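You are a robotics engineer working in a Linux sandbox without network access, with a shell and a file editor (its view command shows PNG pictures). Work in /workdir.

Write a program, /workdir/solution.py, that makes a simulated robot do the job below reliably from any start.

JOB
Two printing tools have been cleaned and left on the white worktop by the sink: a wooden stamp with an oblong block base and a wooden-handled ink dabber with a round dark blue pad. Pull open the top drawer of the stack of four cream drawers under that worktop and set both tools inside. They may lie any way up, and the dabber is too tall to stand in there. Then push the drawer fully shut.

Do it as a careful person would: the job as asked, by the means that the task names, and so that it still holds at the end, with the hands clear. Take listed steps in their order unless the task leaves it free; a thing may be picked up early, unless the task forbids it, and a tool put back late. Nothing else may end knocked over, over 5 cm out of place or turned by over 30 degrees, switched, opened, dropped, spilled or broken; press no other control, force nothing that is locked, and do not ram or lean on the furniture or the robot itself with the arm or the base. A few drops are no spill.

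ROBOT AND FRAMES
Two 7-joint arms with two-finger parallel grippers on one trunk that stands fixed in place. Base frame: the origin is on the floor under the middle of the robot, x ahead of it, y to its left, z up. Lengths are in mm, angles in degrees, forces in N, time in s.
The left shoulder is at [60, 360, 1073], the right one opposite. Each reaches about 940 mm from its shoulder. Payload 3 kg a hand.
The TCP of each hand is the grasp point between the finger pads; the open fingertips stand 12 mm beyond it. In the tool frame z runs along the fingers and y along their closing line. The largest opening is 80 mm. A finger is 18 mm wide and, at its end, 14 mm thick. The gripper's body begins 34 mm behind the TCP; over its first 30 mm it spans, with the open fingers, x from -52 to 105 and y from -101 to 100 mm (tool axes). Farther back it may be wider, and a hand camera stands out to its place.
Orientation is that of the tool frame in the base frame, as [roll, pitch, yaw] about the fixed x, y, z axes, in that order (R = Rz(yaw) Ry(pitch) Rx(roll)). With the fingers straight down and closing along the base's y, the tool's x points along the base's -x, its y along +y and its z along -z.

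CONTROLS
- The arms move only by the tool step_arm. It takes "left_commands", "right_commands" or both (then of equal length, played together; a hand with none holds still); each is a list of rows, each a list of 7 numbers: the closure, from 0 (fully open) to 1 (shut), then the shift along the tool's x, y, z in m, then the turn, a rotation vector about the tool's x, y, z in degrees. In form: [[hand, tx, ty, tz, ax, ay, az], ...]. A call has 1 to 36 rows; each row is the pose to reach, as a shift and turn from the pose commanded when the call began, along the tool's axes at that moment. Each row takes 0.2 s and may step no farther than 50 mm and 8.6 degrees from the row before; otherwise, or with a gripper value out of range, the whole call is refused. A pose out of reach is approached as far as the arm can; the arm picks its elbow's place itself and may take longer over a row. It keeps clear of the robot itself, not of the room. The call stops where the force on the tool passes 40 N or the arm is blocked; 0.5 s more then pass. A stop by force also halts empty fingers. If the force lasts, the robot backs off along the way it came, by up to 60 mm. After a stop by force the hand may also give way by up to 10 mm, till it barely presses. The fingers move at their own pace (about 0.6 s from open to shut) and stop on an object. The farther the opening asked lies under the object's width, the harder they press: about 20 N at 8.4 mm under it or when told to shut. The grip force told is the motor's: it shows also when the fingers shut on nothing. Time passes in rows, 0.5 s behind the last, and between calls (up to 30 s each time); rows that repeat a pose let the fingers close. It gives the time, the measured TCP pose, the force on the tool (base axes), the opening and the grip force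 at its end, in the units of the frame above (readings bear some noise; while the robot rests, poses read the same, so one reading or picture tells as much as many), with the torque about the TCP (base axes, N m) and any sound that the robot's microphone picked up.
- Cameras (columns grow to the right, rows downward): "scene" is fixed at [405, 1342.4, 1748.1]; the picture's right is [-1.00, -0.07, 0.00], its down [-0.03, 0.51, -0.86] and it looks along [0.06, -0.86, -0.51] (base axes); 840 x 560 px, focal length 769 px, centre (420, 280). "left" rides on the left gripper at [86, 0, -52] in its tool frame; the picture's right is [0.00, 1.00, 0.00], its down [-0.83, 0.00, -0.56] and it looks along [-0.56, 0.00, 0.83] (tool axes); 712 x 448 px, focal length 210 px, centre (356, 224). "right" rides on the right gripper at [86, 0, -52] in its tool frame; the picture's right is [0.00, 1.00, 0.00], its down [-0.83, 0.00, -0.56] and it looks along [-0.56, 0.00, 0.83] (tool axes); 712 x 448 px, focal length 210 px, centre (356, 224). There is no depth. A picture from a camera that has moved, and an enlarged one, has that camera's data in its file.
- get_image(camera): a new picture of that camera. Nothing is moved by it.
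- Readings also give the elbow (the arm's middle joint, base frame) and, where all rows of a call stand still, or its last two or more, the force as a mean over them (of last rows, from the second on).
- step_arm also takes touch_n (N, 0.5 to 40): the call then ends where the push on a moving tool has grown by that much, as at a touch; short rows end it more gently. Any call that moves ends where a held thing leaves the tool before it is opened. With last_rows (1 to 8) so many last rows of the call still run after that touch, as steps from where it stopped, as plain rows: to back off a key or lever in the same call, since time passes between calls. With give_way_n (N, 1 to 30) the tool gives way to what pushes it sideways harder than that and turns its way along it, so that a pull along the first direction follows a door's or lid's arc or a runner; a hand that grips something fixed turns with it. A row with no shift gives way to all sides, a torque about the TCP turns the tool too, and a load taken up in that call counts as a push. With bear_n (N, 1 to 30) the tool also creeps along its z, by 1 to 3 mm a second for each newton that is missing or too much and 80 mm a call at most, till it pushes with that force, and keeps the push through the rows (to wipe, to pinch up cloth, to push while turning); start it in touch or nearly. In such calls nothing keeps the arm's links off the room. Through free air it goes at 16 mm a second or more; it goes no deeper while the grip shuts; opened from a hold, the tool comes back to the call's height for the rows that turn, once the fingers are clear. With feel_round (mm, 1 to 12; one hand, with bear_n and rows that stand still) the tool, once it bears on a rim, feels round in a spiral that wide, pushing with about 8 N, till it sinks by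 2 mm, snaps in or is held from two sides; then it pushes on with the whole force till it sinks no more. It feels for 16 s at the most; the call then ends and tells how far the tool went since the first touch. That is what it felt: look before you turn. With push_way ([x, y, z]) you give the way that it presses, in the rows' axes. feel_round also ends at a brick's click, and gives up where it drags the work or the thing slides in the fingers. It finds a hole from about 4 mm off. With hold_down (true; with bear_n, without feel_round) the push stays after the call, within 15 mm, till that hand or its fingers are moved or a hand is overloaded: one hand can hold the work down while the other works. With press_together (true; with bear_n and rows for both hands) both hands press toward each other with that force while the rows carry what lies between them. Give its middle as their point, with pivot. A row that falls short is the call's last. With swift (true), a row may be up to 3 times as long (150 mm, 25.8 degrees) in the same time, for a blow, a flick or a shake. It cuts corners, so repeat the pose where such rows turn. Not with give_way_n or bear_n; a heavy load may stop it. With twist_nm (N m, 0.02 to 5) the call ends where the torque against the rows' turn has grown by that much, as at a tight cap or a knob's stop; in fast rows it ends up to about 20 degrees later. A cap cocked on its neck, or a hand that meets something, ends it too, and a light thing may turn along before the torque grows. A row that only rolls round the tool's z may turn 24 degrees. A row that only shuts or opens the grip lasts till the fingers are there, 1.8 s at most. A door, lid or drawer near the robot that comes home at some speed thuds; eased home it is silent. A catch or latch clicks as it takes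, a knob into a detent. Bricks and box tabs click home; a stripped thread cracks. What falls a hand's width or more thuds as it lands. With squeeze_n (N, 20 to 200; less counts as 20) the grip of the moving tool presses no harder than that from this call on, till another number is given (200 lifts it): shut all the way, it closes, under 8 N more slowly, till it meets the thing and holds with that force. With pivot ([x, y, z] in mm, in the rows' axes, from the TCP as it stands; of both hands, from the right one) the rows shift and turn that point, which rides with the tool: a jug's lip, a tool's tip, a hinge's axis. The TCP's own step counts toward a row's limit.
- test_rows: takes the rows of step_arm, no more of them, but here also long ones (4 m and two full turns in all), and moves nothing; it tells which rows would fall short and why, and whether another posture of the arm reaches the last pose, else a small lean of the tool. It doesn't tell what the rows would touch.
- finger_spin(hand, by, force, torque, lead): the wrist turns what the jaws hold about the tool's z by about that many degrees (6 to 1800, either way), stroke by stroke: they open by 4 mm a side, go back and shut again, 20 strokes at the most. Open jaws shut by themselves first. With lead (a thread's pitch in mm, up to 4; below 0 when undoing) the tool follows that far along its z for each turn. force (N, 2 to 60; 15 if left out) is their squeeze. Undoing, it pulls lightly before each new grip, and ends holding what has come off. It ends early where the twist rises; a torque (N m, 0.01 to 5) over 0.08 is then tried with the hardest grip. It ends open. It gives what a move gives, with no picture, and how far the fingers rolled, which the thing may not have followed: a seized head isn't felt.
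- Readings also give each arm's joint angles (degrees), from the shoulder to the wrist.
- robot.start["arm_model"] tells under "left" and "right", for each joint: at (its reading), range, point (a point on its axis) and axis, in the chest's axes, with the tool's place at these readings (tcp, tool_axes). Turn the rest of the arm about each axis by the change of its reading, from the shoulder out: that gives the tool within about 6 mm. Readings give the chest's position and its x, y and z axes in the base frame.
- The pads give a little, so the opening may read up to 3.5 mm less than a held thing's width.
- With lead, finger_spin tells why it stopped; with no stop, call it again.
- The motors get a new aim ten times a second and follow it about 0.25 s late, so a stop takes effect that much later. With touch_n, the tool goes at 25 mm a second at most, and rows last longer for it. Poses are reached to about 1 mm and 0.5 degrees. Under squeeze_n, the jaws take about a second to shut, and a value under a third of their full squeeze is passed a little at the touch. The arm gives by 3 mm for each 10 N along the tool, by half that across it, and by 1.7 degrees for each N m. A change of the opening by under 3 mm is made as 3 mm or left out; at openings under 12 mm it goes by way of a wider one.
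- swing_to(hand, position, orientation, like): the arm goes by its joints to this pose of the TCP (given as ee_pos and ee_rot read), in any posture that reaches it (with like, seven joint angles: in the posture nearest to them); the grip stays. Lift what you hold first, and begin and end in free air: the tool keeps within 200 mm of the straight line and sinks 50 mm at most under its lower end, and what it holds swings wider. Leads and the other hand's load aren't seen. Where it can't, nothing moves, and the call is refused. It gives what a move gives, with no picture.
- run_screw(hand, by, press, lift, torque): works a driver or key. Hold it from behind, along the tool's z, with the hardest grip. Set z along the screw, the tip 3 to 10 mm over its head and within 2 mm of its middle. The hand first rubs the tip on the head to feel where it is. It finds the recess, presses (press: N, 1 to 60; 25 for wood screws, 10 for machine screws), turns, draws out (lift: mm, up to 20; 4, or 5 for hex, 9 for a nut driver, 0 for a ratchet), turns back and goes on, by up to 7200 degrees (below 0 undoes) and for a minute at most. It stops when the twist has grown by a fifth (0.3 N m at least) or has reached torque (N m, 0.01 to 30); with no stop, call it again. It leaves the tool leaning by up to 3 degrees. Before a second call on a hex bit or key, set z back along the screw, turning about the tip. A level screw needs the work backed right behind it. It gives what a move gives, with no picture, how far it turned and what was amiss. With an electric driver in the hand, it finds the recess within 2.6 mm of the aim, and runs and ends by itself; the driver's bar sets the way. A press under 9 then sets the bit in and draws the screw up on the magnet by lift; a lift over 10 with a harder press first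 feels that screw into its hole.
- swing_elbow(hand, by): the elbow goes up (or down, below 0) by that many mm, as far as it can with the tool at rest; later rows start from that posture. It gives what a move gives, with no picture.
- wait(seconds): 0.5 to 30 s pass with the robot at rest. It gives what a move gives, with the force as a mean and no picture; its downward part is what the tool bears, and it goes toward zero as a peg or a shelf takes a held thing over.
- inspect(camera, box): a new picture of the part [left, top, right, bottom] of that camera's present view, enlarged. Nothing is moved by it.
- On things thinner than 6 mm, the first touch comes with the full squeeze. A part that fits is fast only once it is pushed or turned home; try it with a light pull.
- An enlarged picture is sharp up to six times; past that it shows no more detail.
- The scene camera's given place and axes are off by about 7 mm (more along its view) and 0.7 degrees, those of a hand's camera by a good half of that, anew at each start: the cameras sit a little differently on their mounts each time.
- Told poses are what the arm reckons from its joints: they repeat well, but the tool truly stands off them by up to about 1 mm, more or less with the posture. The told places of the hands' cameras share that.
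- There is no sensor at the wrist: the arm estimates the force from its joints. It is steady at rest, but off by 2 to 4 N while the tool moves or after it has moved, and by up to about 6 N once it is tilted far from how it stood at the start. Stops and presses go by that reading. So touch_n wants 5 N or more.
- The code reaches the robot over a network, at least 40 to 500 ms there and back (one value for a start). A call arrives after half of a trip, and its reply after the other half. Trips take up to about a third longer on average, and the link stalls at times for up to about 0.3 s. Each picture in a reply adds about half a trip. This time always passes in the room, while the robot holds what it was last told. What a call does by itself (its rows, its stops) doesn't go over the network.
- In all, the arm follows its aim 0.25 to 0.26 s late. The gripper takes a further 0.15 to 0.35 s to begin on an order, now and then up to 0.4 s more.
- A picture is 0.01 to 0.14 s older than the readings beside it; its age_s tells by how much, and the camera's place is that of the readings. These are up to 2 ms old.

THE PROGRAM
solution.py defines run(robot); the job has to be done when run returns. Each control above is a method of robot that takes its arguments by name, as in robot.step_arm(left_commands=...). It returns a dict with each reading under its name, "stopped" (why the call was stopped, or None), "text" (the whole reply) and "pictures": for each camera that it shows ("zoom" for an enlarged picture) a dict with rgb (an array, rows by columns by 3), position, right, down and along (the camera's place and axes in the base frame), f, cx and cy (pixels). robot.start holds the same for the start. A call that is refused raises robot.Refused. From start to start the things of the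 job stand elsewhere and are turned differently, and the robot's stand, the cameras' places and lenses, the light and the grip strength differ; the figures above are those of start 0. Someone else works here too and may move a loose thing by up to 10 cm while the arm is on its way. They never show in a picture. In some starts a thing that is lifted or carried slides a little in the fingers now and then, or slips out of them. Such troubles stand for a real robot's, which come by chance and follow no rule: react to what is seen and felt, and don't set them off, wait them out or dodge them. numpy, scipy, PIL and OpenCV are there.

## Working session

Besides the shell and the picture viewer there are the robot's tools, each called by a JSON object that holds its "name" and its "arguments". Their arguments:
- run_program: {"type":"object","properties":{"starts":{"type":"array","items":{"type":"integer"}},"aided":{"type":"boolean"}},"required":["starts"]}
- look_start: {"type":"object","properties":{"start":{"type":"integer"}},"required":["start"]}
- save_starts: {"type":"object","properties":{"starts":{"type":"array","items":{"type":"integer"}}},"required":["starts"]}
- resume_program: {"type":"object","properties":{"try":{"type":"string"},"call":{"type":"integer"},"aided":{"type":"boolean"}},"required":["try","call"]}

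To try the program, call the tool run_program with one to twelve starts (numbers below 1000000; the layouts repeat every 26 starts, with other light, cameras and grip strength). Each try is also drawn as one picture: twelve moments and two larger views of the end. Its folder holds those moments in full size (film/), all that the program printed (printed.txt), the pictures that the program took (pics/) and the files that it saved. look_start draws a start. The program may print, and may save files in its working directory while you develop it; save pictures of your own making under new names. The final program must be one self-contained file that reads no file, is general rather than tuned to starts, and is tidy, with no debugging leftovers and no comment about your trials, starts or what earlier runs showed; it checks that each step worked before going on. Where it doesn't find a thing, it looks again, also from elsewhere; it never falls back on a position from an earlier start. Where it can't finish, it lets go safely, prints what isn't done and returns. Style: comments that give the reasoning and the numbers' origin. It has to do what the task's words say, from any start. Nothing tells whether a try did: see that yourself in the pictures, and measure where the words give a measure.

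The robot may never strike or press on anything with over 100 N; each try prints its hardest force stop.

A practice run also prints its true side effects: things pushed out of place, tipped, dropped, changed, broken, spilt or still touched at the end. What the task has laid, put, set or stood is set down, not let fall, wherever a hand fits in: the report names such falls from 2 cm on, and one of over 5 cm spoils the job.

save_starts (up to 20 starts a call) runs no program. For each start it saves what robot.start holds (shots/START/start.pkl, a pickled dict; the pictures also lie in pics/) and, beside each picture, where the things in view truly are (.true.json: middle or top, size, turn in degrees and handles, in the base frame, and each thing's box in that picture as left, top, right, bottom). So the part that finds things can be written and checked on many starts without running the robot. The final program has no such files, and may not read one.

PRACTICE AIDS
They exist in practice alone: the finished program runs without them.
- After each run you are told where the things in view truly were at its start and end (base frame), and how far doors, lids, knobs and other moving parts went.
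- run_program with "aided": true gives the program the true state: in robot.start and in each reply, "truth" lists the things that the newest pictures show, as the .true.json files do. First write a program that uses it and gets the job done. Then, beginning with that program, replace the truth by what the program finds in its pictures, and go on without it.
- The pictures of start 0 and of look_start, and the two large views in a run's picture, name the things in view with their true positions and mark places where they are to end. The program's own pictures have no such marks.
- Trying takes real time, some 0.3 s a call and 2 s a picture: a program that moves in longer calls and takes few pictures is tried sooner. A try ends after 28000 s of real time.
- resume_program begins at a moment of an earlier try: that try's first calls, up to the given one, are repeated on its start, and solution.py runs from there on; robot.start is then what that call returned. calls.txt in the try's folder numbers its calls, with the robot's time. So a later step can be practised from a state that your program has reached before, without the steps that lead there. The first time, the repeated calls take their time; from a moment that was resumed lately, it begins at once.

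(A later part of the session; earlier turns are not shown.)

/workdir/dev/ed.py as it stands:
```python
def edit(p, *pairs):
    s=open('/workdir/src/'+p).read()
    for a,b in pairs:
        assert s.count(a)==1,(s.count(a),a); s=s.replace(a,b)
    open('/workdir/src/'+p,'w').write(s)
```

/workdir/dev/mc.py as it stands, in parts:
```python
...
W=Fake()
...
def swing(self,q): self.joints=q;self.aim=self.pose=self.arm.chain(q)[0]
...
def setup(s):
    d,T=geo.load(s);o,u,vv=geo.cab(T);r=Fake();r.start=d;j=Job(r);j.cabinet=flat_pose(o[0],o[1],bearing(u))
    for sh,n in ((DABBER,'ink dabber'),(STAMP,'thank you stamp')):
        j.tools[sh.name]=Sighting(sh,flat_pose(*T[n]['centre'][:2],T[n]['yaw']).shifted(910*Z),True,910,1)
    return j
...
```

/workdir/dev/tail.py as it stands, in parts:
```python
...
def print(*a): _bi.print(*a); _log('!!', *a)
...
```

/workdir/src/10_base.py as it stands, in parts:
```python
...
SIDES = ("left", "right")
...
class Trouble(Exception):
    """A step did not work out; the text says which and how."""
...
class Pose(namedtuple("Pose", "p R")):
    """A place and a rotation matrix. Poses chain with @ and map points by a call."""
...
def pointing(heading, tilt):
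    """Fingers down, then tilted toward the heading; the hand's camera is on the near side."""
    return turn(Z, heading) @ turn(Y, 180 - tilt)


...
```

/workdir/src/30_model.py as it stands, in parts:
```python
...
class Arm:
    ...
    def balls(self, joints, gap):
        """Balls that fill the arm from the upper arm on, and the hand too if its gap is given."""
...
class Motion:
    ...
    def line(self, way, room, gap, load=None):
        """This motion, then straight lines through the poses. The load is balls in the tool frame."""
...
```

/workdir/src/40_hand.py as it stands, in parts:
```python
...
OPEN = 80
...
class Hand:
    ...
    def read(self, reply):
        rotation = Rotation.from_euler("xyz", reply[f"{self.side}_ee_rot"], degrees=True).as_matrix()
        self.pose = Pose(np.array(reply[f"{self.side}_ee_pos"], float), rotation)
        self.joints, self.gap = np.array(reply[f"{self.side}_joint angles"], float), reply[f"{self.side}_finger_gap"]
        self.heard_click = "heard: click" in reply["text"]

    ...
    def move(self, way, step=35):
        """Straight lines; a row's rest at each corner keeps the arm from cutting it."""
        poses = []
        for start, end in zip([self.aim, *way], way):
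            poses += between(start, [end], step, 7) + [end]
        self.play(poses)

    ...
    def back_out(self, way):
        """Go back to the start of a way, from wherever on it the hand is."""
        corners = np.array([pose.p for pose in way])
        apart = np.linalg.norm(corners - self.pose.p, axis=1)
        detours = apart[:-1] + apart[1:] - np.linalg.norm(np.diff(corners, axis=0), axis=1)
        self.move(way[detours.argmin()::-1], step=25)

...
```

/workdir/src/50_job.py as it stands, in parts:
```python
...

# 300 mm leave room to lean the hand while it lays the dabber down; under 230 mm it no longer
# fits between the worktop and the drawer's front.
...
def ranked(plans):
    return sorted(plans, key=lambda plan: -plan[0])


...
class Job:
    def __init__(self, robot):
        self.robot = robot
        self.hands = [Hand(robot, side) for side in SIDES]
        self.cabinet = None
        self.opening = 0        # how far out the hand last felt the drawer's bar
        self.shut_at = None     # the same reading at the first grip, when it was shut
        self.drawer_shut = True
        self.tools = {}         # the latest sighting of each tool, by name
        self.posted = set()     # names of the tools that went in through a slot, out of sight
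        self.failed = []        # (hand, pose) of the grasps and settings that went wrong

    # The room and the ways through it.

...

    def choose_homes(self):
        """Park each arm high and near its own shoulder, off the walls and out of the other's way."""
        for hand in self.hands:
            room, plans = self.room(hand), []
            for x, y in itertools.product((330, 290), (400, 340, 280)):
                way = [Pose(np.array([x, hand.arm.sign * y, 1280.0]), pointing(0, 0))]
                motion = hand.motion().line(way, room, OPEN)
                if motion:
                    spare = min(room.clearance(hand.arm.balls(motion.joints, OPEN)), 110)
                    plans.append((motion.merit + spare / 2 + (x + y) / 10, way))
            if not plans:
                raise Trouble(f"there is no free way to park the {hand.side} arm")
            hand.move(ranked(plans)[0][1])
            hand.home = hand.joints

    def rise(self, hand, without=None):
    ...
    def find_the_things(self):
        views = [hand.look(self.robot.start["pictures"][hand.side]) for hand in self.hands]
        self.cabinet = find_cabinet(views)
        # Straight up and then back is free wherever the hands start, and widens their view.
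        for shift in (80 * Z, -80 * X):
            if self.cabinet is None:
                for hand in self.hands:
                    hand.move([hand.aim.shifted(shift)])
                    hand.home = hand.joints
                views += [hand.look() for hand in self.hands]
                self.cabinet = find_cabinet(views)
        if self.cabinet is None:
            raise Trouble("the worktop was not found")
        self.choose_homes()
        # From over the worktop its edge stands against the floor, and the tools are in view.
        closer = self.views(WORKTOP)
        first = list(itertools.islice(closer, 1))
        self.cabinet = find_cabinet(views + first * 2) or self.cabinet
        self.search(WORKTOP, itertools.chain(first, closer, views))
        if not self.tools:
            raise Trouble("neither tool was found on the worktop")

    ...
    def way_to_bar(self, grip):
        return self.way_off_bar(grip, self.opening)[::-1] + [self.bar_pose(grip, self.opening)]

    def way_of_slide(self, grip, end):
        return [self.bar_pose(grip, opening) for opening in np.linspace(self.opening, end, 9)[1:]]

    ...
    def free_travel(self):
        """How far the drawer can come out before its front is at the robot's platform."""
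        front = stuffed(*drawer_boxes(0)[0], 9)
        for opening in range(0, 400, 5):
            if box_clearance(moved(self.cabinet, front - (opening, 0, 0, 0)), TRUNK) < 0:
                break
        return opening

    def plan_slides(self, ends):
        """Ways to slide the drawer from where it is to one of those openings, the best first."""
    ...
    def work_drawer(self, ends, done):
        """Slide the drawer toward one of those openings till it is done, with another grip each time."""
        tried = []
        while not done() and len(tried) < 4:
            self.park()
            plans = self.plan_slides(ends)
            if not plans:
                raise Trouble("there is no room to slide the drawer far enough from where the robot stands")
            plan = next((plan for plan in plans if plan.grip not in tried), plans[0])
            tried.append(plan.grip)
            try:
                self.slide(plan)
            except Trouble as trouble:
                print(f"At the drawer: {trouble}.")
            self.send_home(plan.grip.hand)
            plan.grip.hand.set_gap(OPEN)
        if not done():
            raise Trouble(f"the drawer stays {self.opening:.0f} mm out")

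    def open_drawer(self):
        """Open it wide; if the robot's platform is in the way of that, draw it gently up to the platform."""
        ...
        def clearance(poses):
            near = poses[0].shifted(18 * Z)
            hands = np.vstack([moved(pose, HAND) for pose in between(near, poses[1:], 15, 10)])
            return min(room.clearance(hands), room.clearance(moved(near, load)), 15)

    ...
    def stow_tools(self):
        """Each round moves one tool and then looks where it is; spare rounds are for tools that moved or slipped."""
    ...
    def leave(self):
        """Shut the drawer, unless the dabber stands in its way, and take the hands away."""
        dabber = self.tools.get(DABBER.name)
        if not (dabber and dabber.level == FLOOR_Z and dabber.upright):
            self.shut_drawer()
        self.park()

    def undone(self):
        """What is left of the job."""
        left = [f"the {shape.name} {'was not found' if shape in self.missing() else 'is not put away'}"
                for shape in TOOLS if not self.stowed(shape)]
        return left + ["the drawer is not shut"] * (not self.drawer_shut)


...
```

```bash
cd /workdir && cat src/30_model.py src/40_hand.py; cat dev/geo.py; cat dev/mc.py
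```

```text
# ------------------------------------------------------------------- the arms and the room

def stuffed(x, y, z, radius):
    """Balls (x, y, z, radius) that fill a box given by its ranges."""
    axes = [np.linspace(min(r) + radius, max(r) - radius, int(np.ceil(np.ptp(r) / radius / 2))) for r in (x, y, z)]
    return np.insert(grid(*axes), 3, radius, axis=1)


def moved(pose, balls):
    return np.column_stack([pose(balls[:, :3]), balls[:, 3]])


# The hand in its tool frame, measured with the other hand's camera: body, plug, camera,
# camera stalk, flange and the last link. The left finger is given as when shut.
HAND = np.vstack([stuffed((-21, 21), (-102, 102), (-64, -34), 9), stuffed((-31, 31), (-102, 102), (-108, -64), 14),
                  stuffed((-56, -30), (-17, 17), (-86, -47), 9),
                  [(x, y, z, 7) for x, z in ((85, -60), (95, -55), (104, -67), (92, -75)) for y in (-10, 10)],
                  np.linspace((40, 0, -93, 10), (80, 0, -76, 10), 3),
                  np.insert(lathe((-120, 35))[::2], 3, 13, axis=1), np.linspace((0, 0, -160, 50), (0, 0, -255, 52), 4)])
FINGER = np.vstack([stuffed((-9, 9), (0, 14), (-8, 12), 5), stuffed((-12, 12), (5, 29), (-34, -8), 8)])


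class Arm:
    """One arm's kinematics, from the model that the robot tells."""

    def __init__(self, start, side):
        model = start["arm_model"][side]
        chest = Pose(np.array(start["chest position"]), np.array(start["chest axes"]).T)
        self.at, (self.low, self.high) = np.array(model["at"]), np.array(model["range"]).T
        self.points = chest(model["point"])
        self.shoulder, self.sign = self.points[1], 1 if side == "left" else -1
        self.axes = np.array([chest.R @ unit(axis) for axis in model["axis"]])
        self.crosses = np.array([np.cross(np.eye(3), axis) for axis in self.axes])
        tool_axes = Rotation.from_matrix(np.array(model["tool_axes"]).T).as_matrix()
        self.tool = chest @ Pose(np.array(model["tcp"]), tool_axes)

    def chain(self, joints):
        """The tool's pose, and a point on each joint's axis with that axis."""
        angles = np.radians(joints - self.at)[:, None, None]
        turns = np.eye(3) + np.sin(angles) * self.crosses + (1 - np.cos(angles)) * self.crosses @ self.crosses
        shift, rotation, points, axes = np.zeros(3), np.eye(3), [], []
        for point, axis, own in zip(self.points, self.axes, turns):
            points.append(rotation @ point + shift)
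            axes.append(rotation @ axis)
            rotation = rotation @ own
            shift = points[-1] - rotation @ point
        return Pose(shift, rotation) @ self.tool, np.array(points), np.array(axes)

    def solve(self, pose, joints):
        """Joint angles for a pose, by damped least squares from the given ones; None if out of reach."""
        for _ in range(30):
            tool, points, axes = self.chain(joints)
            # 300 mm weigh as much as a radian.
            error = np.r_[(pose.p - tool.p) / 300, Rotation.from_matrix(pose.R @ tool.R.T).as_rotvec()]
            if np.abs(error).max() < 0.004:
                return joints
            jacobian = np.vstack([np.cross(axes, tool.p - points).T / 300, axes.T])
            step = np.degrees(jacobian.T @ np.linalg.solve(jacobian @ jacobian.T + 0.003 * np.eye(6), error))
            joints = np.clip(joints + step * min(1, 20 / np.abs(step).max()), self.low + 3, self.high - 3)
        return None

    def slack(self, joints):
        """Degrees to the nearest joint's end. The elbow's last ones, before the arm is straight, count half."""
        return min(*(joints - self.low), *(self.high - joints), (joints[3] - 22) / 2)

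    def balls(self, joints, gap):
        """Balls that fill the arm from the upper arm on, and the hand too if its gap is given."""
        tool, points, axes = self.chain(joints)
        shoulder, upper, elbow, wrist = points[1:5]
        links = [(shoulder + (upper - shoulder) * k, 75) for k in (0.6, 1)]
        # The forearm runs along the fifth axis, which passes the elbow at 82 mm.
        forearm = axes[4] * ((elbow - wrist) @ axes[4])
        links += [(wrist + forearm * k, radius) for k, radius in ((0.25, 85), (0.45, 80), (0.65, 70), (0.85, 70))]
        links += [(elbow + 45 * s * axes[3], 70) for s in (-1, 1)]
        # Toward the wrist it runs off to one side along the sixth axis; the arms are mirror images in this.
        links += [(wrist + forearm * k - self.sign * aside * axes[5], radius)
                  for k, aside, radius in ((0, -10, 55), (0, 40, 55), (0, 85, 50), (0.15, 80, 45), (0.3, 60, 50))]
        links = np.array([(*point, radius) for point, radius in links])
        if gap is None:
            return links
        finger = FINGER + (0, gap / 2, 0, 0)
        return np.vstack([links, moved(tool, np.vstack([HAND, finger, finger * (1, -1, 1, 1)]))])


def box_clearance(balls, boxes):
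    """The least distance from the balls to boxes that are given by their x, y and z ranges."""
    outside = np.maximum(np.maximum(boxes[:, :, 0] - balls[:, None, :3], balls[:, None, :3] - boxes[:, :, 1]), 0)
    return (np.sqrt((outside ** 2).sum(-1)).min(1) - balls[:, 3]).min()


# The robot's own platform, arm bases and mast (base frame).
TRUNK = np.array([((-180, 170), (-495, 495), (0, 740)), ((-60, 150), (275, 445), (740, 1040)),
                  ((-60, 150), (-445, -275), (740, 1040)), ((-200, -120), (-40, 40), (740, 2000))], float)
# Cabinet frame: the worktop, the cabinet, its lower bars, the fronts under the sink and their bars,
# the back wall, the side wall with its board, the rail on it, the strip where bottle and tap stand.
FURNITURE = np.array([((TOP_FRONT, TOP_BACK), (TOP_END, 2000), (TOP_UNDER_Z, TOP_Z)),
                      ((PANEL_X[1], TOP_BACK), (TOP_END, 2000), (0, TOP_UNDER_Z)),
                      ((-6, PANEL_X[1]), (TOP_END, 2000), (0, PANEL_Z[0] - 60)),
                      (PANEL_X, (PANEL_Y, 2000), (0, TOP_UNDER_Z)),
                      ((-6, PANEL_X[1]), (PANEL_Y + 30, 2000), (0, PANEL_Z[0])),
                      ((TOP_BACK, 2000), (-2000, 2000), (0, 3000)), ((-150, 2000), (-2000, -545), (0, 3000)),
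                      ((-120, 320), (-560, -480), (900, 1000)),
                      ((468, TOP_BACK), (TOP_END, 2000), (TOP_Z, 1150))], float)


def drawer_boxes(opening):
    """The drawer's front and the box's floor, front wall and side walls, pulled out that far."""
    outer, length = BOX_Y + BOX_WALL, (PANEL_X[1], 560)
    boxes = np.array([(PANEL_X, (-PANEL_Y, PANEL_Y), PANEL_Z), (length, (-outer, outer), (PANEL_Z[0], FLOOR_Z)),
                      ((PANEL_X[1], BOX_FRONT), (-outer, outer), (FLOOR_Z, RIM_Z)),
                      (length, (-outer, -BOX_Y), (FLOOR_Z, RIM_Z)), (length, (BOX_Y, outer), (FLOOR_Z, RIM_Z))], float)
    boxes[:, 0] -= opening
    return boxes


class Room:
    """What a moving arm has to keep off: the trunk, the furniture, and balls for all else."""

    def __init__(self, cabinet, opening, things):
        self.inward, self.things = cabinet.inverse(), things
        self.boxes = np.vstack([FURNITURE, drawer_boxes(opening)])

    def clearance(self, balls):
        loose = cdist(balls[:, :3], self.things[:, :3]) - balls[:, 3:] - self.things[:, 3]
        return min(box_clearance(balls, TRUNK), box_clearance(moved(self.inward, balls), self.boxes), loose.min())


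class Motion:
    """A motion tried on the model, with its least clearance and its least slack in a joint."""

    def __init__(self, arm, joints):
        # More than 15 mm or 20 degrees to spare makes a motion no better.
        self.arm, self.joints, self.clearance, self.slack = arm, joints, 15, 20

    def __bool__(self):
        return bool(self.clearance > 0 and self.slack > 4)

    @property
    def merit(self):
        return self.clearance + self.slack / 2

    @property
    def pose(self):
        return self.arm.chain(self.joints)[0]

    def visit(self, joints, room, gap, margin=0):
        if joints is None:
            self.slack = 0
        else:
            self.joints, self.slack = joints, min(self.slack, self.arm.slack(joints))
            self.clearance = min(self.clearance, room.clearance(self.arm.balls(joints, gap)) - margin)

    def line(self, way, room, gap, load=None):
        """This motion, then straight lines through the poses. The load is balls in the tool frame."""
        more = copy.copy(self)
        # Half a turn might be made the other way round than it was tried.
        if any(angle(a, b) > 170 for a, b in zip([self.pose, *way], way)):
            more.slack = 0
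        for pose in between(self.pose, way, 25, 10) if more else ():
            more.visit(self.arm.solve(pose, more.joints), room, gap)
            if load is not None:
                more.clearance = min(more.clearance, room.clearance(moved(pose, load)))
            if not more:
                break
        return more

    def swing(self, joints, room, gap):
        """This motion, then all joints at once. A swing is fast, so it gets 20 mm more room."""
        more = copy.copy(self)
        for step in np.linspace(self.joints, joints, 16)[1:]:
            if more:
                more.visit(step, room, gap, 20)
        return more


# ---------------------------------------------------------------------------------- the hands

OPEN = 80
CRUISE_Z = 1120     # a hand this high, camera and all, passes over the standing tools


def raised(pose, z):
    return pose.shifted(max(z - pose.p[2], 0) * Z)


class Hand:
    """One arm of the real robot. Rows count from the commanded pose, so that is kept as `aim`."""

    def __init__(self, robot, side):
        self.robot, self.side, self.arm = robot, side, Arm(robot.start, side)
        self.read(robot.start)
        self.aim, self.closure, self.mount, self.home = self.pose, 0.0, None, self.joints

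    def read(self, reply):
        rotation = Rotation.from_euler("xyz", reply[f"{self.side}_ee_rot"], degrees=True).as_matrix()
        self.pose = Pose(np.array(reply[f"{self.side}_ee_pos"], float), rotation)
        self.joints, self.gap = np.array(reply[f"{self.side}_joint angles"], float), reply[f"{self.side}_finger_gap"]
        self.heard_click = "heard: click" in reply["text"]

    def order(self, control, **arguments):
        try:
            return getattr(self.robot, control)(**arguments)
        except self.robot.Refused as refusal:
            raise Trouble(f"{control} was refused for the {self.side} hand ({refusal})") from None

    def motion(self):
        return Motion(self.arm, self.joints)

    def rows(self, poses):
        steps = [self.aim.inverse() @ pose for pose in poses]
        rows = [np.r_[self.closure, s.p / 1000, Rotation.from_matrix(s.R).as_rotvec(degrees=True)] for s in steps]
        return {f"{self.side}_commands": np.array(rows).tolist()}

    def reaches(self, way):
        """Whether the robot itself finds the way within reach and clear of its body."""
        reply = self.order("test_rows", **self.rows(between(self.aim, way, 45, 8)[:36]))
        return "fall short: row" not in reply["text"]

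    def play(self, poses, **options):
        """Run rows. True if they ended at the touch asked for; any other early end is trouble."""
        for k in range(0, len(poses), 36):
            reply = self.order("step_arm", **self.rows(poses[k:k + 36]), **options)
            self.read(reply)
            self.aim = poses[k:k + 36][-1]
            if reply["stopped"] or ("out of reach" in reply["text"] and np.linalg.norm(self.pose.p - self.aim.p) > 4):
                self.aim = self.pose
                if "as much as was asked" in (reply["stopped"] or ""):
                    return True
                raise Trouble(f"the {self.side} hand stopped early ({reply['stopped'] or 'out of reach'})")
        return False

    def move(self, way, step=35):
        """Straight lines; a row's rest at each corner keeps the arm from cutting it."""
        poses = []
        for start, end in zip([self.aim, *way], way):
            poses += between(start, [end], step, 7) + [end]
        self.play(poses)

    def feel(self, way, force, step=4):
        """Go slowly till the push has grown by that force. True if it has."""
        return self.play(between(self.aim, way, step, 2), touch_n=force)

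    def back_out(self, way):
        """Go back to the start of a way, from wherever on it the hand is."""
        corners = np.array([pose.p for pose in way])
        apart = np.linalg.norm(corners - self.pose.p, axis=1)
        detours = apart[:-1] + apart[1:] - np.linalg.norm(np.diff(corners, axis=0), axis=1)
        self.move(way[detours.argmin()::-1], step=25)

    def swing(self, joints):
        """Go by the joints, in legs so short that swing_to has no cause to leave the way that was tried."""
        legs = int(np.abs(joints - self.joints).max() // 50) + 1
        for stop in np.linspace(self.joints, joints, legs + 1)[1:]:
            pose = self.arm.chain(stop)[0]
            orientation = Rotation.from_matrix(pose.R).as_euler("xyz", degrees=True)
            reply = self.order("swing_to", hand=self.side, position=pose.p.tolist(), orientation=orientation.tolist(),
                               like=stop.tolist())
            self.read(reply)
            self.aim = self.pose
            if reply["stopped"] or np.linalg.norm(self.pose.p - pose.p) > 20:
                raise Trouble(f"the {self.side} arm did not finish its swing ({reply['stopped']})")

    def set_gap(self, gap):
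        """Open the fingers that far; at 0 they hold with 40 N, which wood and steel bear well.

        They shut softly first: the finger that meets a fixed bar before the other shoves the arm."""
        if self.closure != 1 - gap / OPEN:
            self.closure = 1 - gap / OPEN
            for squeeze in (40,) if gap else (20, 40):
                self.play([self.aim] * 3, squeeze_n=squeeze)

    @property
    def holds(self):
        """Bar and handles are 12 to 27 mm thick, and the pads give by up to 3.5 mm."""
        return self.closure == 1 and 7 < self.gap < 35

    def look(self, picture=None):
        if picture is None:
            picture = self.order("get_image", camera=self.side)["pictures"][self.side]
        if self.mount is None and self.gap > OPEN - 2:
            self.mount = find_mount(picture, self.pose)
        view = View(picture, self.pose(CAMERA_MOUNT if self.mount is None else self.mount))
        view.hide_hand(self.pose, self.gap)
        return view


import pickle,json,numpy as np,cv2
def load(s):
    d=pickle.load(open(f'/workdir/shots/{s}/start.pkl','rb'))
    T={}
    for c in ('scene','left','right'):
        for t in json.load(open(f'/workdir/shots/{s}/pics/000_{c}.true.json'))['things']: T[t['name']]=t
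    return d,T
def cab(T):
    t=T['top sink unit drawer'];u=-np.array(t['axis'],float);u/=np.linalg.norm(u)
    v=np.cross([0,0,1],u);o=np.array(t['handles'][0],float);o[2]=0
    return o,u,v
def proj(p,P):
    d=np.asarray(P,float)-p['position'];z=d@p['along']
    z=np.where(z>1,z,np.nan)
    return np.stack([p['cx']+p['f']*(d@p['right'])/z,p['cy']+p['f']*(d@p['down'])/z],-1)
def rect(p,o,a,b,ar,br,res,grid=50):
    A=np.arange(ar[0],ar[1],res*np.sign(ar[1]-ar[0]));B=np.arange(br[0],br[1],res*np.sign(br[1]-br[0]))
    P=o+A[None,:,None]*a+B[:,None,None]*b
    q=np.nan_to_num(proj(p,P),nan=-10).astype(np.float32)-0.5
    im=cv2.remap(np.ascontiguousarray(p['rgb'][...,::-1]),q[...,0],q[...,1],cv2.INTER_CUBIC)
    if grid:
        ov=im.copy()
        for g in range(-2000,2000,grid):
            if min(ar)<=g<=max(ar):
                i=int(abs(g-ar[0])/res);cv2.line(ov,(i,0),(i,im.shape[0]),(0,255,0),1)
                if g%(2*grid)==0: cv2.putText(im,str(g),(i+1,12),0,0.4,(255,0,0),1);cv2.putText(ov,str(g),(i+1,12),0,0.4,(255,0,0),1)
            if min(br)<=g<=max(br):
                i=int(abs(g-br[0])/res);cv2.line(ov,(0,i),(im.shape[1],i),(0,255,0),1)
                cv2.putText(im,str(g),(1,i-1),0,0.4,(255,0,0),1);cv2.putText(ov,str(g),(1,i-1),0,0.4,(255,0,0),1)
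        im=cv2.addWeighted(im,0.8,ov,0.2,0)
    return im
import os,sys,time,glob,io,contextlib; sys.path.insert(0,'dev')
import geo
exec(''.join(open(f).read() for f in sorted(glob.glob('src/*.py'))))
np.set_printoptions(precision=0,suppress=True,linewidth=200)
class Fake: pass
W=Fake()
def play(self,poses,**o):
    for p in poses:
        q=self.arm.solve(p,self.joints)
        if q is None: self.aim=self.pose; raise Trouble('FAKE out of reach')
        self.joints=q; self.aim=self.pose=p
        d=W.true.get(DABBER.name)
        if W.shift is not None and d and np.linalg.norm(p.p-d.pose(60*Z))<70:
            W.true[DABBER.name]=d._replace(pose=d.pose.shifted(W.shift)); W.shift=None
    return False
def swing(self,q): self.joints=q;self.aim=self.pose=self.arm.chain(q)[0]
def set_gap(self,gap):
    self.closure=1-gap/OPEN; self.gap=gap
    if gap==0:
        for n,s in list(W.true.items()):
            if min(np.linalg.norm(s.pose(h*Z)-self.pose.p) for h in range(40,90,5))<14:
                W.held=(s,in_hand(self.pose,s)); del W.true[n]; self.gap=16
    elif W.held:
        s,h=W.held; W.held=None; P=self.pose@h
        if P.p[2]>880: W.true[s.shape.name]=s._replace(pose=P); W.log.append(f'regrasp {s.shape.name}{W.j.cabinet.inverse()(P.p)[:2]}')
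        elif W.j.narrow: pass
        else:
            up=s.shape is STAMP
            if not up: m=self.pose.p; P=resting(DABBER,turn(Z,bearing(P.R[:,2]))@DABBER.rests[1],m[0],m[1],FLOOR_Z)
            W.true[s.shape.name]=Sighting(s.shape,P,up,FLOOR_Z,1)
Hand.play=play;Hand.swing=swing;Hand.set_gap=set_gap;Hand.reaches=lambda s,w: True;Hand.look=lambda s: s.pose
def find(self,shape,view,surface,before=None):
    s=W.true.get(shape.name); return s if s and s.level==surface.z else None
Job.find=find
def setup(s):
    d,T=geo.load(s);o,u,vv=geo.cab(T);r=Fake();r.start=d;j=Job(r);j.cabinet=flat_pose(o[0],o[1],bearing(u))
    for sh,n in ((DABBER,'ink dabber'),(STAMP,'thank you stamp')):
        j.tools[sh.name]=Sighting(sh,flat_pose(*T[n]['centre'][:2],T[n]['yaw']).shifted(910*Z),True,910,1)
    return j
R=float(os.environ.get('R',100)); A=eval(os.environ.get('A','range(0,360,45)'))
for s in map(int,sys.argv[1:]):
    for a in A:
        j=W.j=setup(s); W.true=dict(j.tools); W.held=None; W.log=[]; W.shift=None
        shift=j.cabinet.R@turn(Z,a)@X*R; p=j.tools[DABBER.name].pose.p+shift; c=j.cabinet.inverse()(p)
        if not covers(WORKTOP,c,-25) or np.linalg.norm(p-j.tools[STAMP.name].pose.p)<60: continue
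        j.choose_homes(); j.opening=93.5 if s==18 else 296.; W.shift=shift; t=time.time(); out=io.StringIO()
        with contextlib.redirect_stdout(out):
            try: j.stow_tools(); j.park()
            except Trouble as e: print('GIVEUP',e)
        msgs=[l for l in out.getvalue().split('\n') if l and 'from where it was seen' not in l]
        print(s,a,c[:2],'OK' if all(map(j.stowed,TOOLS)) else 'FAIL',*W.log,*msgs[:4],f'{time.time()-t:.0f}s',flush=True)
```

```bash
cd /workdir && python - <<'E'
import sys; sys.path.insert(0,'dev')
from ed import edit
edit('50_job.py',
('''    def choose_homes(self):
        """Park each arm high and near its own shoulder, off the walls and out of the other's way."""
        for hand in self.hands:
            room, plans = self.room(hand), []
            for x, y in itertools.product((330, 290), (400, 340, 280)):
                way = [Pose(np.array([x, hand.arm.sign * y, 1280.0]), pointing(0, 0))]
                motion = hand.motion().line(way, room, OPEN)
                if motion:
                    spare = min(room.clearance(hand.arm.balls(motion.joints, OPEN)), 110)
                    plans.append((motion.merit + spare / 2 + (x + y) / 10, way))
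            if not plans:
                raise Trouble(f"there is no free way to park the {hand.side} arm")
            hand.move(ranked(plans)[0][1])
            hand.home = hand.joints
''','''    def new_home(self, hand):
        """Park an arm at the best home that it has not had yet, off the walls and out of the other's way.

        False if there is no free way to any."""
        room, plans = self.room(hand), []
        for x, y in self.unused_homes[hand.side]:
            way = [Pose(np.array([x, hand.arm.sign * y, HOME_Z], float), pointing(0, 0))]
            motion = hand.motion().line(way, room, OPEN)
            if motion:
                spare = min(room.clearance(hand.arm.balls(motion.joints, OPEN)), 110)
                plans.append((motion.merit + spare + (x + y) / 10, (x, y), way))
        if plans:
            _, place, way = ranked(plans)[0]
            self.unused_homes[hand.side].remove(place)
            hand.move(way)
            hand.home = hand.joints
        return bool(plans)
'''),
('''        self.choose_homes()
''','''        for hand in self.hands:
            if not self.new_home(hand):
                raise Trouble(f"there is no free way to park the {hand.side} arm")
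'''),
('''            plans = self.plan_slides(ends)
            if not plans:
''','''            plans = self.plan_slides(ends)
            # The swing to the gate may be barred from one home and free from the next.
            while not plans and any([self.new_home(hand) for hand in self.hands]):
                plans = self.plan_slides(ends)
            if not plans:
'''),
('''        self.failed = []        # (hand, pose) of the grasps and settings that went wrong
''','''        self.failed = []        # (hand, pose) of the grasps and settings that went wrong
        self.unused_homes = {side: list(HOMES) for side in SIDES}
'''),
('''# 300 mm leave room''','''# Where an idle hand may wait, as x and its distance from the robot's middle: high and near its own shoulder.
HOMES, HOME_Z = tuple(itertools.product((330, 290), (400, 340, 280))), 1280

# 300 mm leave room'''))
E
cat > dev/mc2.py <<'E'
# offline: homes -> open -> stow (kinematic fake) -> shut, on saved starts
import os,sys,time,glob,io,contextlib; sys.path.insert(0,'dev')
src=open('dev/mc.py').read().split("R=float(")[0]
exec(src)
def slide(self,plan):
    grip,hand,end=plan.grip,plan.grip.hand,plan.opening
    hand.swing(plan.gate); hand.move(self.way_to_bar(grip))
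    tr=self.free_travel(); e=min(end,tr+12) if end else 0
    hand.move(self.way_of_slide(grip,e)); self.opening=float(e); self.shut_at=0; self.drawer_shut=e==0
    hand.back_out(self.way_to_bar(grip)); W.log.append(f'[{hand.side[0]} {e} m{plan.merit-end/4:.0f}]')
Job.slide=slide
Job.measure_slot=lambda s: None
for s in map(int,sys.argv[1:]):
    try: j=W.j=setup(s)
    except Exception as e: print(s,'no truth',repr(e)); continue
    W.true=dict(j.tools); W.held=None; W.log=[]; W.shift=None; t=time.time(); out=io.StringIO()
    with contextlib.redirect_stdout(out):
        try:
            assert all([j.new_home(h) for h in j.hands]); W.log.append(' '.join(str(h.aim.p[:2]) for h in j.hands))
            j.open_drawer()
            if j.opening<90: raise Trouble('blocked')
            j.stow_tools(); j.leave()
        except Trouble as e: print('GIVEUP',e)
    msgs=[l for l in out.getvalue().split('\n') if l]
    print(s,f'L{s%26}','OK' if not j.undone() else 'FAIL',[6-len(v) for v in j.unused_homes.values()],*W.log,*msgs[:3],f'{time.time()-t:.0f}s',flush=True)
E
export OMP_NUM_THREADS=1 OPENBLAS_NUM_THREADS=1
ls shots | tr '\n' ' '; echo; timeout 200 python dev/mc2.py 156 0 2002
```

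```text
0 1 10 11 12 13 14 15 156 16 17 18 19 2 20 2002 2003 2004 2005 2006 2007 2008 2009 2010 2011 2012 2013 2014 2015 2016 2018 2019 2020 2021 2023 2024 2025 2026 2027 2028 2029 2030 2031 2032 2033 2034 2035 2036 2037 2038 2039 2040 2041 2042 2044 2045 2046 2047 2049 2050 2051 2052 2053 2054 2055 2056 2057 2058 2059 2060 2061 2062 2063 2064 2065 21 22 23 24 25 26 27 28 29 3 30 31 32 33 34 35 36 37 38 39 4 5 6 7 8 9 
156 L0 OK [1, 1] [330. 400.] [ 290. -340.] [r 300 m20] [r 0 m19] 18s
0 L0 OK [1, 1] [330. 400.] [ 290. -340.] [r 300 m20] [r 0 m19] 17s
2002 L0 OK [1, 1] [330. 400.] [ 290. -280.] [r 300 m20] [r 0 m19] 17s
```

```bash
cd /workdir && export OMP_NUM_THREADS=1 OPENBLAS_NUM_THREADS=1
A=$(ls shots | sort -n | awk 'NR%2==0'); B=$(ls shots | sort -n | awk 'NR%2==1')
python dev/mc2.py $A > dev/mcA.txt 2>&1 &
python dev/mc2.py $B > dev/mcB.txt 2>&1 &
wait; echo done
```

```text
Still running in the background as job /tmp/bash_jobs.1000/0242f969c607 (pid 9674).
```

```bash
cd /workdir && cat dev/mcA.txt dev/mcB.txt | sort -k2,2V -k1,1n | cut -c1-190
```

```text
0 L0 OK [1, 1] [330. 400.] [ 290. -340.] [r 300 m20] [r 0 m19] 17s
26 L0 OK [1, 1] [330. 400.] [ 290. -340.] [r 300 m20] [r 0 m19] 18s
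156 L0 OK [1, 1] [330. 400.] [ 290. -340.] [r 300 m20] [r 0 m19] 21s
2002 L0 OK [1, 1] [330. 400.] [ 290. -280.] [r 300 m20] [r 0 m19] 21s
2028 L0 OK [1, 1] [330. 400.] [ 290. -340.] [r 300 m20] [r 0 m19] 17s
2054 L0 OK [1, 1] [330. 400.] [ 290. -340.] [r 300 m20] [r 0 m19] 19s
1 L1 OK [1, 1] [330. 400.] [ 330. -400.] [r 300 m24] [r 0 m19] 21s
27 L1 OK [1, 1] [330. 400.] [ 330. -400.] [r 300 m24] [r 0 m19] 22s
2003 L1 OK [1, 1] [330. 400.] [ 330. -400.] [r 300 m24] [r 0 m19] 26s
2029 L1 OK [1, 1] [330. 400.] [ 330. -400.] [r 300 m24] [r 0 m19] 21s
2055 L1 OK [1, 1] [330. 400.] [ 330. -400.] [r 300 m21] [r 0 m19] 21s
2 L2 OK [1, 1] [330. 400.] [ 330. -400.] [l 300 m20] [l 0 m18] 18s
28 L2 OK [1, 1] [330. 400.] [ 330. -400.] [l 300 m20] [l 0 m18] 17s
2004 L2 OK [1, 1] [330. 400.] [ 330. -400.] [l 300 m20] [l 0 m18] 22s
2030 L2 OK [1, 1] [330. 400.] [ 330. -400.] [l 300 m20] [l 0 m18] 19s
2056 L2 OK [1, 1] [330. 400.] [ 330. -400.] [l 300 m20] [l 0 m18] 21s
3 L3 OK [1, 1] [330. 400.] [ 330. -400.] [l 300 m20] [l 0 m18] 18s
29 L3 OK [1, 1] [330. 400.] [ 330. -400.] [l 300 m20] [l 0 m18] 23s
2005 L3 OK [1, 1] [330. 400.] [ 330. -400.] [l 300 m20] [l 0 m18] 21s
2031 L3 OK [1, 1] [330. 400.] [ 330. -400.] [l 300 m20] [l 0 m18] 18s
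2057 L3 OK [1, 1] [330. 400.] [ 330. -400.] [l 300 m20] [l 0 m18] 19s
4 L4 OK [1, 1] [330. 400.] [ 330. -280.] [r 300 m18] [r 0 m17] 14s
30 L4 OK [1, 1] [330. 400.] [ 330. -280.] [r 300 m18] [r 0 m17] 18s
2006 L4 OK [1, 1] [330. 400.] [ 330. -280.] [r 300 m18] [r 0 m17] 19s
2032 L4 OK [1, 1] [330. 400.] [ 330. -280.] [r 300 m18] [r 0 m17] 16s
2058 L4 OK [1, 1] [330. 400.] [ 330. -280.] [r 300 m18] [r 0 m17] 17s
5 L5 OK [1, 1] [330. 400.] [ 330. -400.] [l 300 m21] [l 0 m19] 17s
31 L5 OK [1, 1] [330. 400.] [ 330. -400.] [l 300 m21] [l 0 m19] 22s
2007 L5 OK [1, 1] [330. 400.] [ 330. -400.] [l 300 m21] [l 0 m19] 19s
2033 L5 OK [1, 1] [330. 400.] [ 330. -400.] [l 300 m21] [l 0 m19] 19s
2059 L5 OK [1, 1] [330. 400.] [ 330. -400.] [l 300 m21] [l 0 m19] 19s
6 L6 OK [1, 1] [330. 400.] [ 330. -280.] [r 300 m19] [r 0 m18] 17s
32 L6 OK [1, 1] [330. 400.] [ 330. -280.] [r 300 m20] [r 0 m18] 22s
2008 L6 OK [1, 1] [330. 400.] [ 330. -280.] [r 300 m20] [r 0 m18] 21s
2034 L6 OK [1, 1] [330. 400.] [ 330. -280.] [r 300 m20] [r 0 m18] 19s
2060 L6 OK [1, 1] [330. 400.] [ 330. -280.] [r 300 m20] [r 0 m18] 20s
7 L7 OK [1, 1] [330. 400.] [ 330. -400.] [l 300 m20] [l 0 m17] 21s
33 L7 OK [1, 1] [330. 400.] [ 330. -400.] [l 300 m20] [l 0 m17] 23s
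2009 L7 OK [1, 1] [330. 400.] [ 330. -400.] [l 300 m20] [l 0 m17] 25s
2035 L7 OK [1, 1] [330. 400.] [ 330. -400.] [l 300 m20] [l 0 m17] 22s
2061 L7 OK [1, 1] [330. 400.] [ 330. -400.] [l 300 m20] [l 0 m17] 24s
8 L8 OK [1, 1] [330. 400.] [ 330. -280.] [r 300 m20] [r 0 m18] 17s
34 L8 OK [1, 1] [330. 400.] [ 330. -280.] [r 300 m20] [r 0 m18] 23s
2010 L8 OK [1, 1] [330. 400.] [ 330. -280.] [r 300 m20] [r 0 m18] 20s
2036 L8 OK [1, 1] [330. 400.] [ 330. -280.] [r 300 m20] [r 0 m18] 19s
2062 L8 OK [1, 1] [330. 400.] [ 330. -280.] [r 300 m20] [r 0 m18] 22s
9 L9 OK [1, 1] [330. 400.] [ 330. -400.] [l 300 m21] [l 0 m19] 17s
35 L9 OK [1, 1] [330. 400.] [ 330. -400.] [l 300 m21] [l 0 m19] 20s
2011 L9 OK [1, 1] [330. 280.] [ 330. -400.] [l 300 m21] [l 0 m19] 21s
2037 L9 OK [1, 1] [330. 400.] [ 330. -400.] [l 300 m21] [l 0 m19] 19s
2063 L9 OK [1, 1] [330. 400.] [ 330. -400.] [l 300 m21] [l 0 m19] 22s
10 L10 OK [1, 1] [330. 400.] [ 330. -280.] [r 300 m18] [r 0 m17] 15s
36 L10 OK [1, 1] [330. 400.] [ 330. -280.] [r 300 m18] [r 0 m17] 17s
2012 L10 OK [1, 1] [330. 400.] [ 330. -280.] [r 300 m18] [r 0 m17] 20s
2038 L10 OK [1, 1] [330. 400.] [ 330. -280.] [r 300 m18] [r 0 m17] 17s
2064 L10 OK [1, 1] [330. 400.] [ 330. -280.] [r 300 m18] [r 0 m17] 16s
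11 L11 OK [1, 1] [330. 400.] [ 330. -400.] [l 300 m20] [l 0 m18] 18s
37 L11 OK [1, 1] [330. 400.] [ 330. -400.] [l 300 m20] [l 0 m18] 22s
2013 L11 OK [1, 1] [330. 280.] [ 330. -400.] [l 300 m20] [l 0 m18] 20s
2039 L11 OK [1, 1] [330. 400.] [ 330. -400.] [l 300 m20] [l 0 m18] 20s
2065 L11 OK [1, 1] [330. 280.] [ 330. -400.] [l 300 m20] [l 0 m18] 18s
12 L12 OK [1, 1] [330. 400.] [ 330. -400.] [l 300 m20] [l 0 m17] 19s
38 L12 OK [1, 1] [330. 400.] [ 330. -400.] [l 300 m20] [l 0 m17] 24s
2014 L12 OK [1, 1] [330. 400.] [ 330. -400.] [l 300 m20] [l 0 m17] 23s
2040 L12 OK [1, 1] [330. 400.] [ 330. -400.] [l 300 m20] [l 0 m17] 22s
13 L13 OK [1, 1] [330. 400.] [ 330. -400.] [l 300 m21] [l 0 m19] 18s
39 L13 OK [1, 1] [330. 400.] [ 330. -400.] [l 300 m21] [l 0 m19] 21s
2015 L13 OK [1, 1] [330. 400.] [ 330. -400.] [l 300 m21] [l 0 m19] 21s
2041 L13 OK [1, 1] [330. 400.] [ 330. -400.] [l 300 m21] [l 0 m19] 20s
14 L14 OK [1, 1] [330. 400.] [ 330. -280.] [r 300 m20] [r 0 m18] 18s
2016 L14 OK [1, 1] [330. 400.] [ 330. -280.] [r 300 m20] [r 0 m18] 22s
2042 L14 OK [1, 1] [330. 400.] [ 330. -280.] [r 300 m20] [r 0 m18] 21s
15 L15 FAIL [1, 1] [330. 280.] [ 330. -400.] [l 87 m18] GIVEUP blocked 1s
16 L16 OK [1, 1] [330. 400.] [ 330. -400.] [l 300 m20] [l 0 m18] 20s
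2018 L16 OK [1, 1] [330. 400.] [ 330. -400.] [l 300 m20] [l 0 m18] 22s
2044 L16 OK [1, 1] [330. 400.] [ 330. -400.] [l 300 m20] [l 0 m18] 23s
17 L17 OK [1, 1] [330. 400.] [ 330. -400.] [l 300 m24] [l 0 m22] 20s
2019 L17 OK [1, 1] [330. 400.] [ 330. -400.] [l 300 m24] [l 0 m22] 23s
2045 L17 OK [1, 1] [330. 400.] [ 330. -400.] [l 300 m24] [l 0 m22] 21s
18 L18 OK [1, 1] [330. 400.] [ 330. -400.] [l 102 m18] [l 0 m18] 10s
2020 L18 OK [1, 1] [330. 400.] [ 330. -400.] [l 102 m18] [l 0 m18] 12s
2046 L18 OK [1, 1] [330. 400.] [ 330. -400.] [l 102 m18] [l 0 m18] 11s
19 L19 OK [1, 1] [330. 400.] [ 330. -400.] [l 300 m21] [l 0 m19] 17s
2021 L19 OK [1, 1] [330. 400.] [ 330. -400.] [l 300 m21] [l 0 m19] 21s
2047 L19 OK [1, 1] [330. 400.] [ 330. -400.] [l 300 m21] [l 0 m19] 19s
20 L20 FAIL [1, 1] [330. 280.] [ 330. -400.] [l 87 m18] GIVEUP blocked 1s
21 L21 OK [1, 1] [330. 400.] [ 330. -400.] [l 300 m24] [l 0 m21] 22s
2023 L21 OK [1, 1] [330. 400.] [ 330. -400.] [l 300 m24] [l 0 m21] 29s
2049 L21 OK [1, 1] [330. 400.] [ 330. -400.] [l 300 m24] [l 0 m21] 26s
22 L22 OK [1, 1] [330. 400.] [ 330. -400.] [l 300 m20] [l 0 m18] 18s
2024 L22 OK [1, 1] [330. 400.] [ 330. -400.] [l 300 m20] [l 0 m18] 22s
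2050 L22 OK [1, 1] [330. 400.] [ 330. -400.] [l 300 m20] [l 0 m18] 20s
23 L23 OK [1, 1] [330. 400.] [ 330. -400.] [l 300 m24] [l 0 m22] 20s
2025 L23 OK [1, 1] [330. 400.] [ 330. -400.] [l 300 m24] [l 0 m22] 22s
2051 L23 OK [1, 1] [330. 400.] [ 330. -400.] [l 300 m24] [l 0 m22] 22s
24 L24 OK [1, 1] [330. 400.] [ 330. -280.] [r 300 m20] [r 0 m18] 18s
2026 L24 OK [1, 1] [330. 400.] [ 330. -280.] [r 300 m20] [r 0 m18] 19s
2052 L24 OK [1, 1] [330. 400.] [ 330. -280.] [r 300 m20] [r 0 m18] 19s
25 L25 OK [1, 1] [330. 400.] [ 330. -400.] [l 300 m21] [l 0 m22] 15s
2027 L25 OK [1, 1] [330. 400.] [ 330. -400.] [l 300 m21] [l 0 m22] 20s
2053 L25 OK [1, 1] [330. 400.] [ 330. -400.] [l 300 m21] [l 0 m22] 18s
```

```bash
cd /workdir && export OMP_NUM_THREADS=1 OPENBLAS_NUM_THREADS=1
cp src/50_job.py /tmp/50.bak; sed -i 's/motion.merit + spare + (x + y)/motion.merit + spare \/ 2 + (x + y)/' src/50_job.py; timeout 200 python dev/mc2.py 156; cp /tmp/50.bak src/50_job.py
./build.sh final; awk 'length>120' solution.py; cp solution.py dev/solution_v23.py; md5sum solution.py; ls -lt dev | head -70; ls | head -30; sed -n 1,110p src/20_vision.py
```

```text
156 L0 OK [2, 2] [330. 400.] [ 290. -400.] [r 300 m20] [r 0 m19] 21s
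ca96d30d5d3494f7b12d9182d6fd9aa0  solution.py
total 7308
-rw-r--r-- 1 agent agent   69983 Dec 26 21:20 solution_v23.py
-rw-r--r-- 1 agent agent    3554 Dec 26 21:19 mcB.txt
-rw-r--r-- 1 agent agent    3485 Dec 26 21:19 mcA.txt
-rw-r--r-- 1 agent agent    1414 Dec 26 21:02 mc2.py
-rw-r--r-- 1 agent agent 1505964 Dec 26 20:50 a.png
-rw-r--r-- 1 agent agent 1700797 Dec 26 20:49 s156.png
-rw-r--r-- 1 agent agent   69375 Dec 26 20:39 solution_v22.py
-rw-r--r-- 1 agent agent 1358824 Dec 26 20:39 s148.png
-rw-r--r-- 1 agent agent     409 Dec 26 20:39 sheet2.py
-rw-r--r-- 1 agent agent     414 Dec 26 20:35 mc1.txt
-rw-r--r-- 1 agent agent    1973 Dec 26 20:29 mc2.txt
-rw-r--r-- 1 agent agent    2904 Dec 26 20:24 mc.py
-rw-r--r-- 1 agent agent   69153 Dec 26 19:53 solution_v21.py
-rw-r--r-- 1 agent agent    4297 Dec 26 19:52 tail.py
-rw-r--r-- 1 agent agent    2219 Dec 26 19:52 tp2.py
-rw-r--r-- 1 agent agent    1524 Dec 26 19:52 inject.py
drwxr-xr-x 2 agent agent    4096 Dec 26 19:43 src_v20
-rwxr-xr-x 1 agent agent     260 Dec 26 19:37 chk.sh
-rw-r--r-- 1 agent agent     183 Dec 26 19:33 ed.py
-rw-r--r-- 1 agent agent     496 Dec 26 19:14 inhand.py
drwxr-xr-x 2 agent agent    4096 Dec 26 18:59 src_v19
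-rw-r--r-- 1 agent agent     250 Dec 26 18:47 x3.py
-rw-r--r-- 1 agent agent    1810 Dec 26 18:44 slot2d.py
-rw-r--r-- 1 agent agent    1001 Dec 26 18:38 x2.py
-rw-r--r-- 1 agent agent     555 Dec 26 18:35 xr.py
-rw-r--r-- 1 agent agent     477 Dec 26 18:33 x1.py
drwxr-xr-x 2 agent agent    4096 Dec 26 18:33 src_v14
-rw-r--r-- 1 agent agent   59432 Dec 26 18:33 solution_v14.py
-rw-r--r-- 1 agent agent   63738 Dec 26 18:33 solution_v14_dev.py
-rw-r--r-- 1 agent agent    1850 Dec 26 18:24 o2.txt
-rw-r--r-- 1 agent agent    1831 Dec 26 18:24 o1.txt
drwxr-xr-x 2 agent agent    4096 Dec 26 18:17 src_v13
-rw-r--r-- 1 agent agent    1480 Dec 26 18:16 tb2.py
-rwxr-xr-x 1 agent agent     221 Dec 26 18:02 lg.sh
-rw-r--r-- 1 agent agent     314 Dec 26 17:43 tb3.py
-rw-r--r-- 1 agent agent    1431 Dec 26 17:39 tb.py
-rw-r--r-- 1 agent agent     825 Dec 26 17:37 tp4.py
-rw-r--r-- 1 agent agent     700 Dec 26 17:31 tp3.py
-rw-r--r-- 1 agent agent    1607 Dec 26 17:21 tp1.py
-rw-r--r-- 1 agent agent    1365 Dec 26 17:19 tm.py
-rw-r--r-- 1 agent agent     764 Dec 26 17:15 tv4.py
-rw-r--r-- 1 agent agent     911 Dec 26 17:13 tv3.py
-rw-r--r-- 1 agent agent     698 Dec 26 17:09 tv2.py
-rw-r--r-- 1 agent agent    1460 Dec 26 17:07 tv.py
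-rw-r--r-- 1 agent agent  830662 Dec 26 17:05 b.png
-rw-r--r-- 1 agent agent  716075 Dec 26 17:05 front.png
-rw-r--r-- 1 agent agent  821670 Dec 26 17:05 above.png
-rw-r--r-- 1 agent agent    1553 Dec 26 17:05 t5.py
-rw-r--r-- 1 agent agent    6338 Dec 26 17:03 offs.pkl
-rw-r--r-- 1 agent agent    2628 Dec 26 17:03 t4.py
-rw-r--r-- 1 agent agent    1192 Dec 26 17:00 t3.py
-rw-r--r-- 1 agent agent    1758 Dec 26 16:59 e2.py
-rw-r--r-- 1 agent agent     853 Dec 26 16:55 e1.py
-rw-r--r-- 1 agent agent    4000 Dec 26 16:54 lib0.py
-rw-r--r-- 1 agent agent    1296 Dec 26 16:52 t2.py
-rw-r--r-- 1 agent agent    1149 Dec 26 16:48 t1.py
-rw-r--r-- 1 agent agent    1609 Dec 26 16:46 geo.py
-rw-r--r-- 1 agent agent     648 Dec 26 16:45 sheet.py
__pycache__
build.sh
dev
pics
runs
shots
solution.py
src
start0
summ.py
# ----------------------------------------------------------------------------------- seeing

# A hand camera's nominal place, and the tip edge and outer edge of each black pad on the side
# that faces it, with the fingers open (tool frame; means over many pictures).
CAMERA_MOUNT = np.array([86.5, 0.0, -51.7])
PAD_EDGES = [((9, 39 * s, 9.5), (9, 49.5 * s, 9.5), (0, 0, 1)) for s in (-1, 1)] + \
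            [((9, 49.5 * s, 9.5), (9, 49.5 * s, -5.5), (0, s, 0)) for s in (-1, 1)]


def edge_samples(edges, pitch):
    """Points along edges (from, to, normal toward the bright side), and their normals."""
    points, normals = [], []
    for a, b, normal in edges:
        a, b = np.array(a, float), np.array(b, float)
        count = int(np.linalg.norm(b - a) / pitch)
        points += [a + (b - a) * (k + 0.5) / count for k in range(count)]
        normals += [normal] * count
    return np.array(points), np.array(normals, float)


def ramp(value, low, high):
    return np.clip((value - low) / (high - low), 0, 1)


class View:
    """A picture with its camera. Pixels are array indices; `seen` is 0 where the hand hides the room."""

    def __init__(self, picture, position=None):
        self.rgb = np.asarray(picture["rgb"], np.float32)
        axes = np.column_stack([picture["right"], picture["down"], picture["along"]])
        self.camera = Pose(np.array(picture["position"] if position is None else position, float), axes)
        self.f, self.centre = picture["f"], np.array([picture["cx"], picture["cy"]]) - 0.5
        self.seen = np.ones(self.rgb.shape[:2], np.float32)
        # Logarithms turn light and colour cast into offsets. In blue, white stands out best
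        # from the cream fronts and the brown floor.
        self.log = np.log(cv2.GaussianBlur(self.rgb, (0, 0), 0.7) + 10)
        self.blue = np.ascontiguousarray(self.log[..., 2])
        # Worktop and walls are the coolest quarter of any picture; cream is 0.16 warmer.
        warm = self.log[..., 0] - self.blue
        self.white = 1 - ramp(warm - np.percentile(warm, 25), 0.06, 0.13)

    def project(self, points):
        local = (points - self.camera.p) @ self.camera.R
        return self.centre + self.f * local[..., :2] / np.maximum(local[..., 2:], 1e-3)

    def depth(self, points):
        return (points - self.camera.p) @ self.camera.R[:, 2]

    def on_level(self, pixels, z):
        """Where the pixels' rays meet a level plane (far away where they don't)."""
        flat = (pixels - self.centre) / self.f
        rays = np.concatenate([flat, np.ones_like(flat[..., :1])], -1) @ self.camera.R.T
        return self.camera.p + rays * (z - self.camera.p[2]) / np.minimum(rays[..., 2:], -1e-3)

    def sample(self, image, points):
        pixels = self.project(points)
        return map_coordinates(image, [pixels[..., 1], pixels[..., 0]], order=1)

    def contrast(self, points, across):
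        """How much brighter it is at points + across than at points - across: -1 to 1, 0 if unseen."""
        ends = np.stack([points + across, points - across])
        bright, dark = self.sample(self.blue, ends)
        return np.tanh(2 * (bright - dark)) * (self.sample(self.seen, ends).min(0) > 0.99)

    def hide(self, points):
        """Blank out the hull of those points, if they all lie before the camera."""
        if self.depth(points).min() > 20:
            cv2.fillConvexPoly(self.seen, cv2.convexHull(self.project(points).astype(np.int32)), 0)

    def hide_hand(self, tool, gap):
        """Blank out the gripper's body and fingers, each with some mm to spare."""
        parts = [grid((-25, 25), (-105, 105), (-55, -31))]
        for s in (-1, 1):
            pad = grid((-11, 11), s * (gap / 2 + np.array([-3, 17])), (-8, 13))
            root = grid((-13, 13), s * (gap / 2 + np.array([6, 32])), (-34,))
            parts += [pad, np.vstack([root, grid((-11, 11), s * (gap / 2 + np.array([4, 18])), (-6,))])]
        for part in parts:
            self.hide(tool(part))


def find_mount(picture, tool):
    """Where the hand's camera really sits (tool frame), by the open pads in its picture; None if unclear.

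    The mount is off by about 3 mm each way, a third of a pad's width. Matching the pads takes
    that error out right where it matters, at the fingertips."""
    view = View(picture, tool(CAMERA_MOUNT))
    points, normals = edge_samples(PAD_EDGES, 1.5)
    offset = np.zeros(3)
    for step, count, reach in ((1.5, 8, 1.3), (0.5, 4, 0.8), (0.15, 4, 0.6)):
        tries = offset + step * grid(*[np.arange(-count, count + 1)] * 3)
        scores = view.contrast(tool(points - tries[:, None]), reach * normals @ tool.R.T).mean(1)
        offset = tries[scores.argmax()]
    return CAMERA_MOUNT + offset if scores.max() > 0.5 else None


def outline_scores(views, edges, places, yaw, reach):
    """Summed contrast along level edges of the cabinet, for each place (x, y) of its origin."""
    points, normals = edge_samples(edges, 20)
    outer = (points[:, 0] == TOP_FRONT) | (points[:, 1] == TOP_END)
    rotation = turn(Z, yaw)
    points, normals = points @ rotation.T + np.insert(places, 2, 0, axis=-1)[..., None, :], normals @ rotation.T
    total = 0
    for view in views:
        # Seen from outside, the slab's shaded side shows too, so both of its edges count.
        facing = outer & (((points - view.camera.p) * normals).sum(-1) > 0)
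        lower = points - facing[..., None] * (TOP_Z - TOP_UNDER_Z) * Z
        step = (view.contrast(points, reach * normals) + view.contrast(lower, reach * normals)) / 2
        # The cabinet's foot is a long edge as well, but it has no white beside it.
        total = total + (step * view.sample(view.white, points + 2 * reach * normals)).sum(-1)
    return total
```

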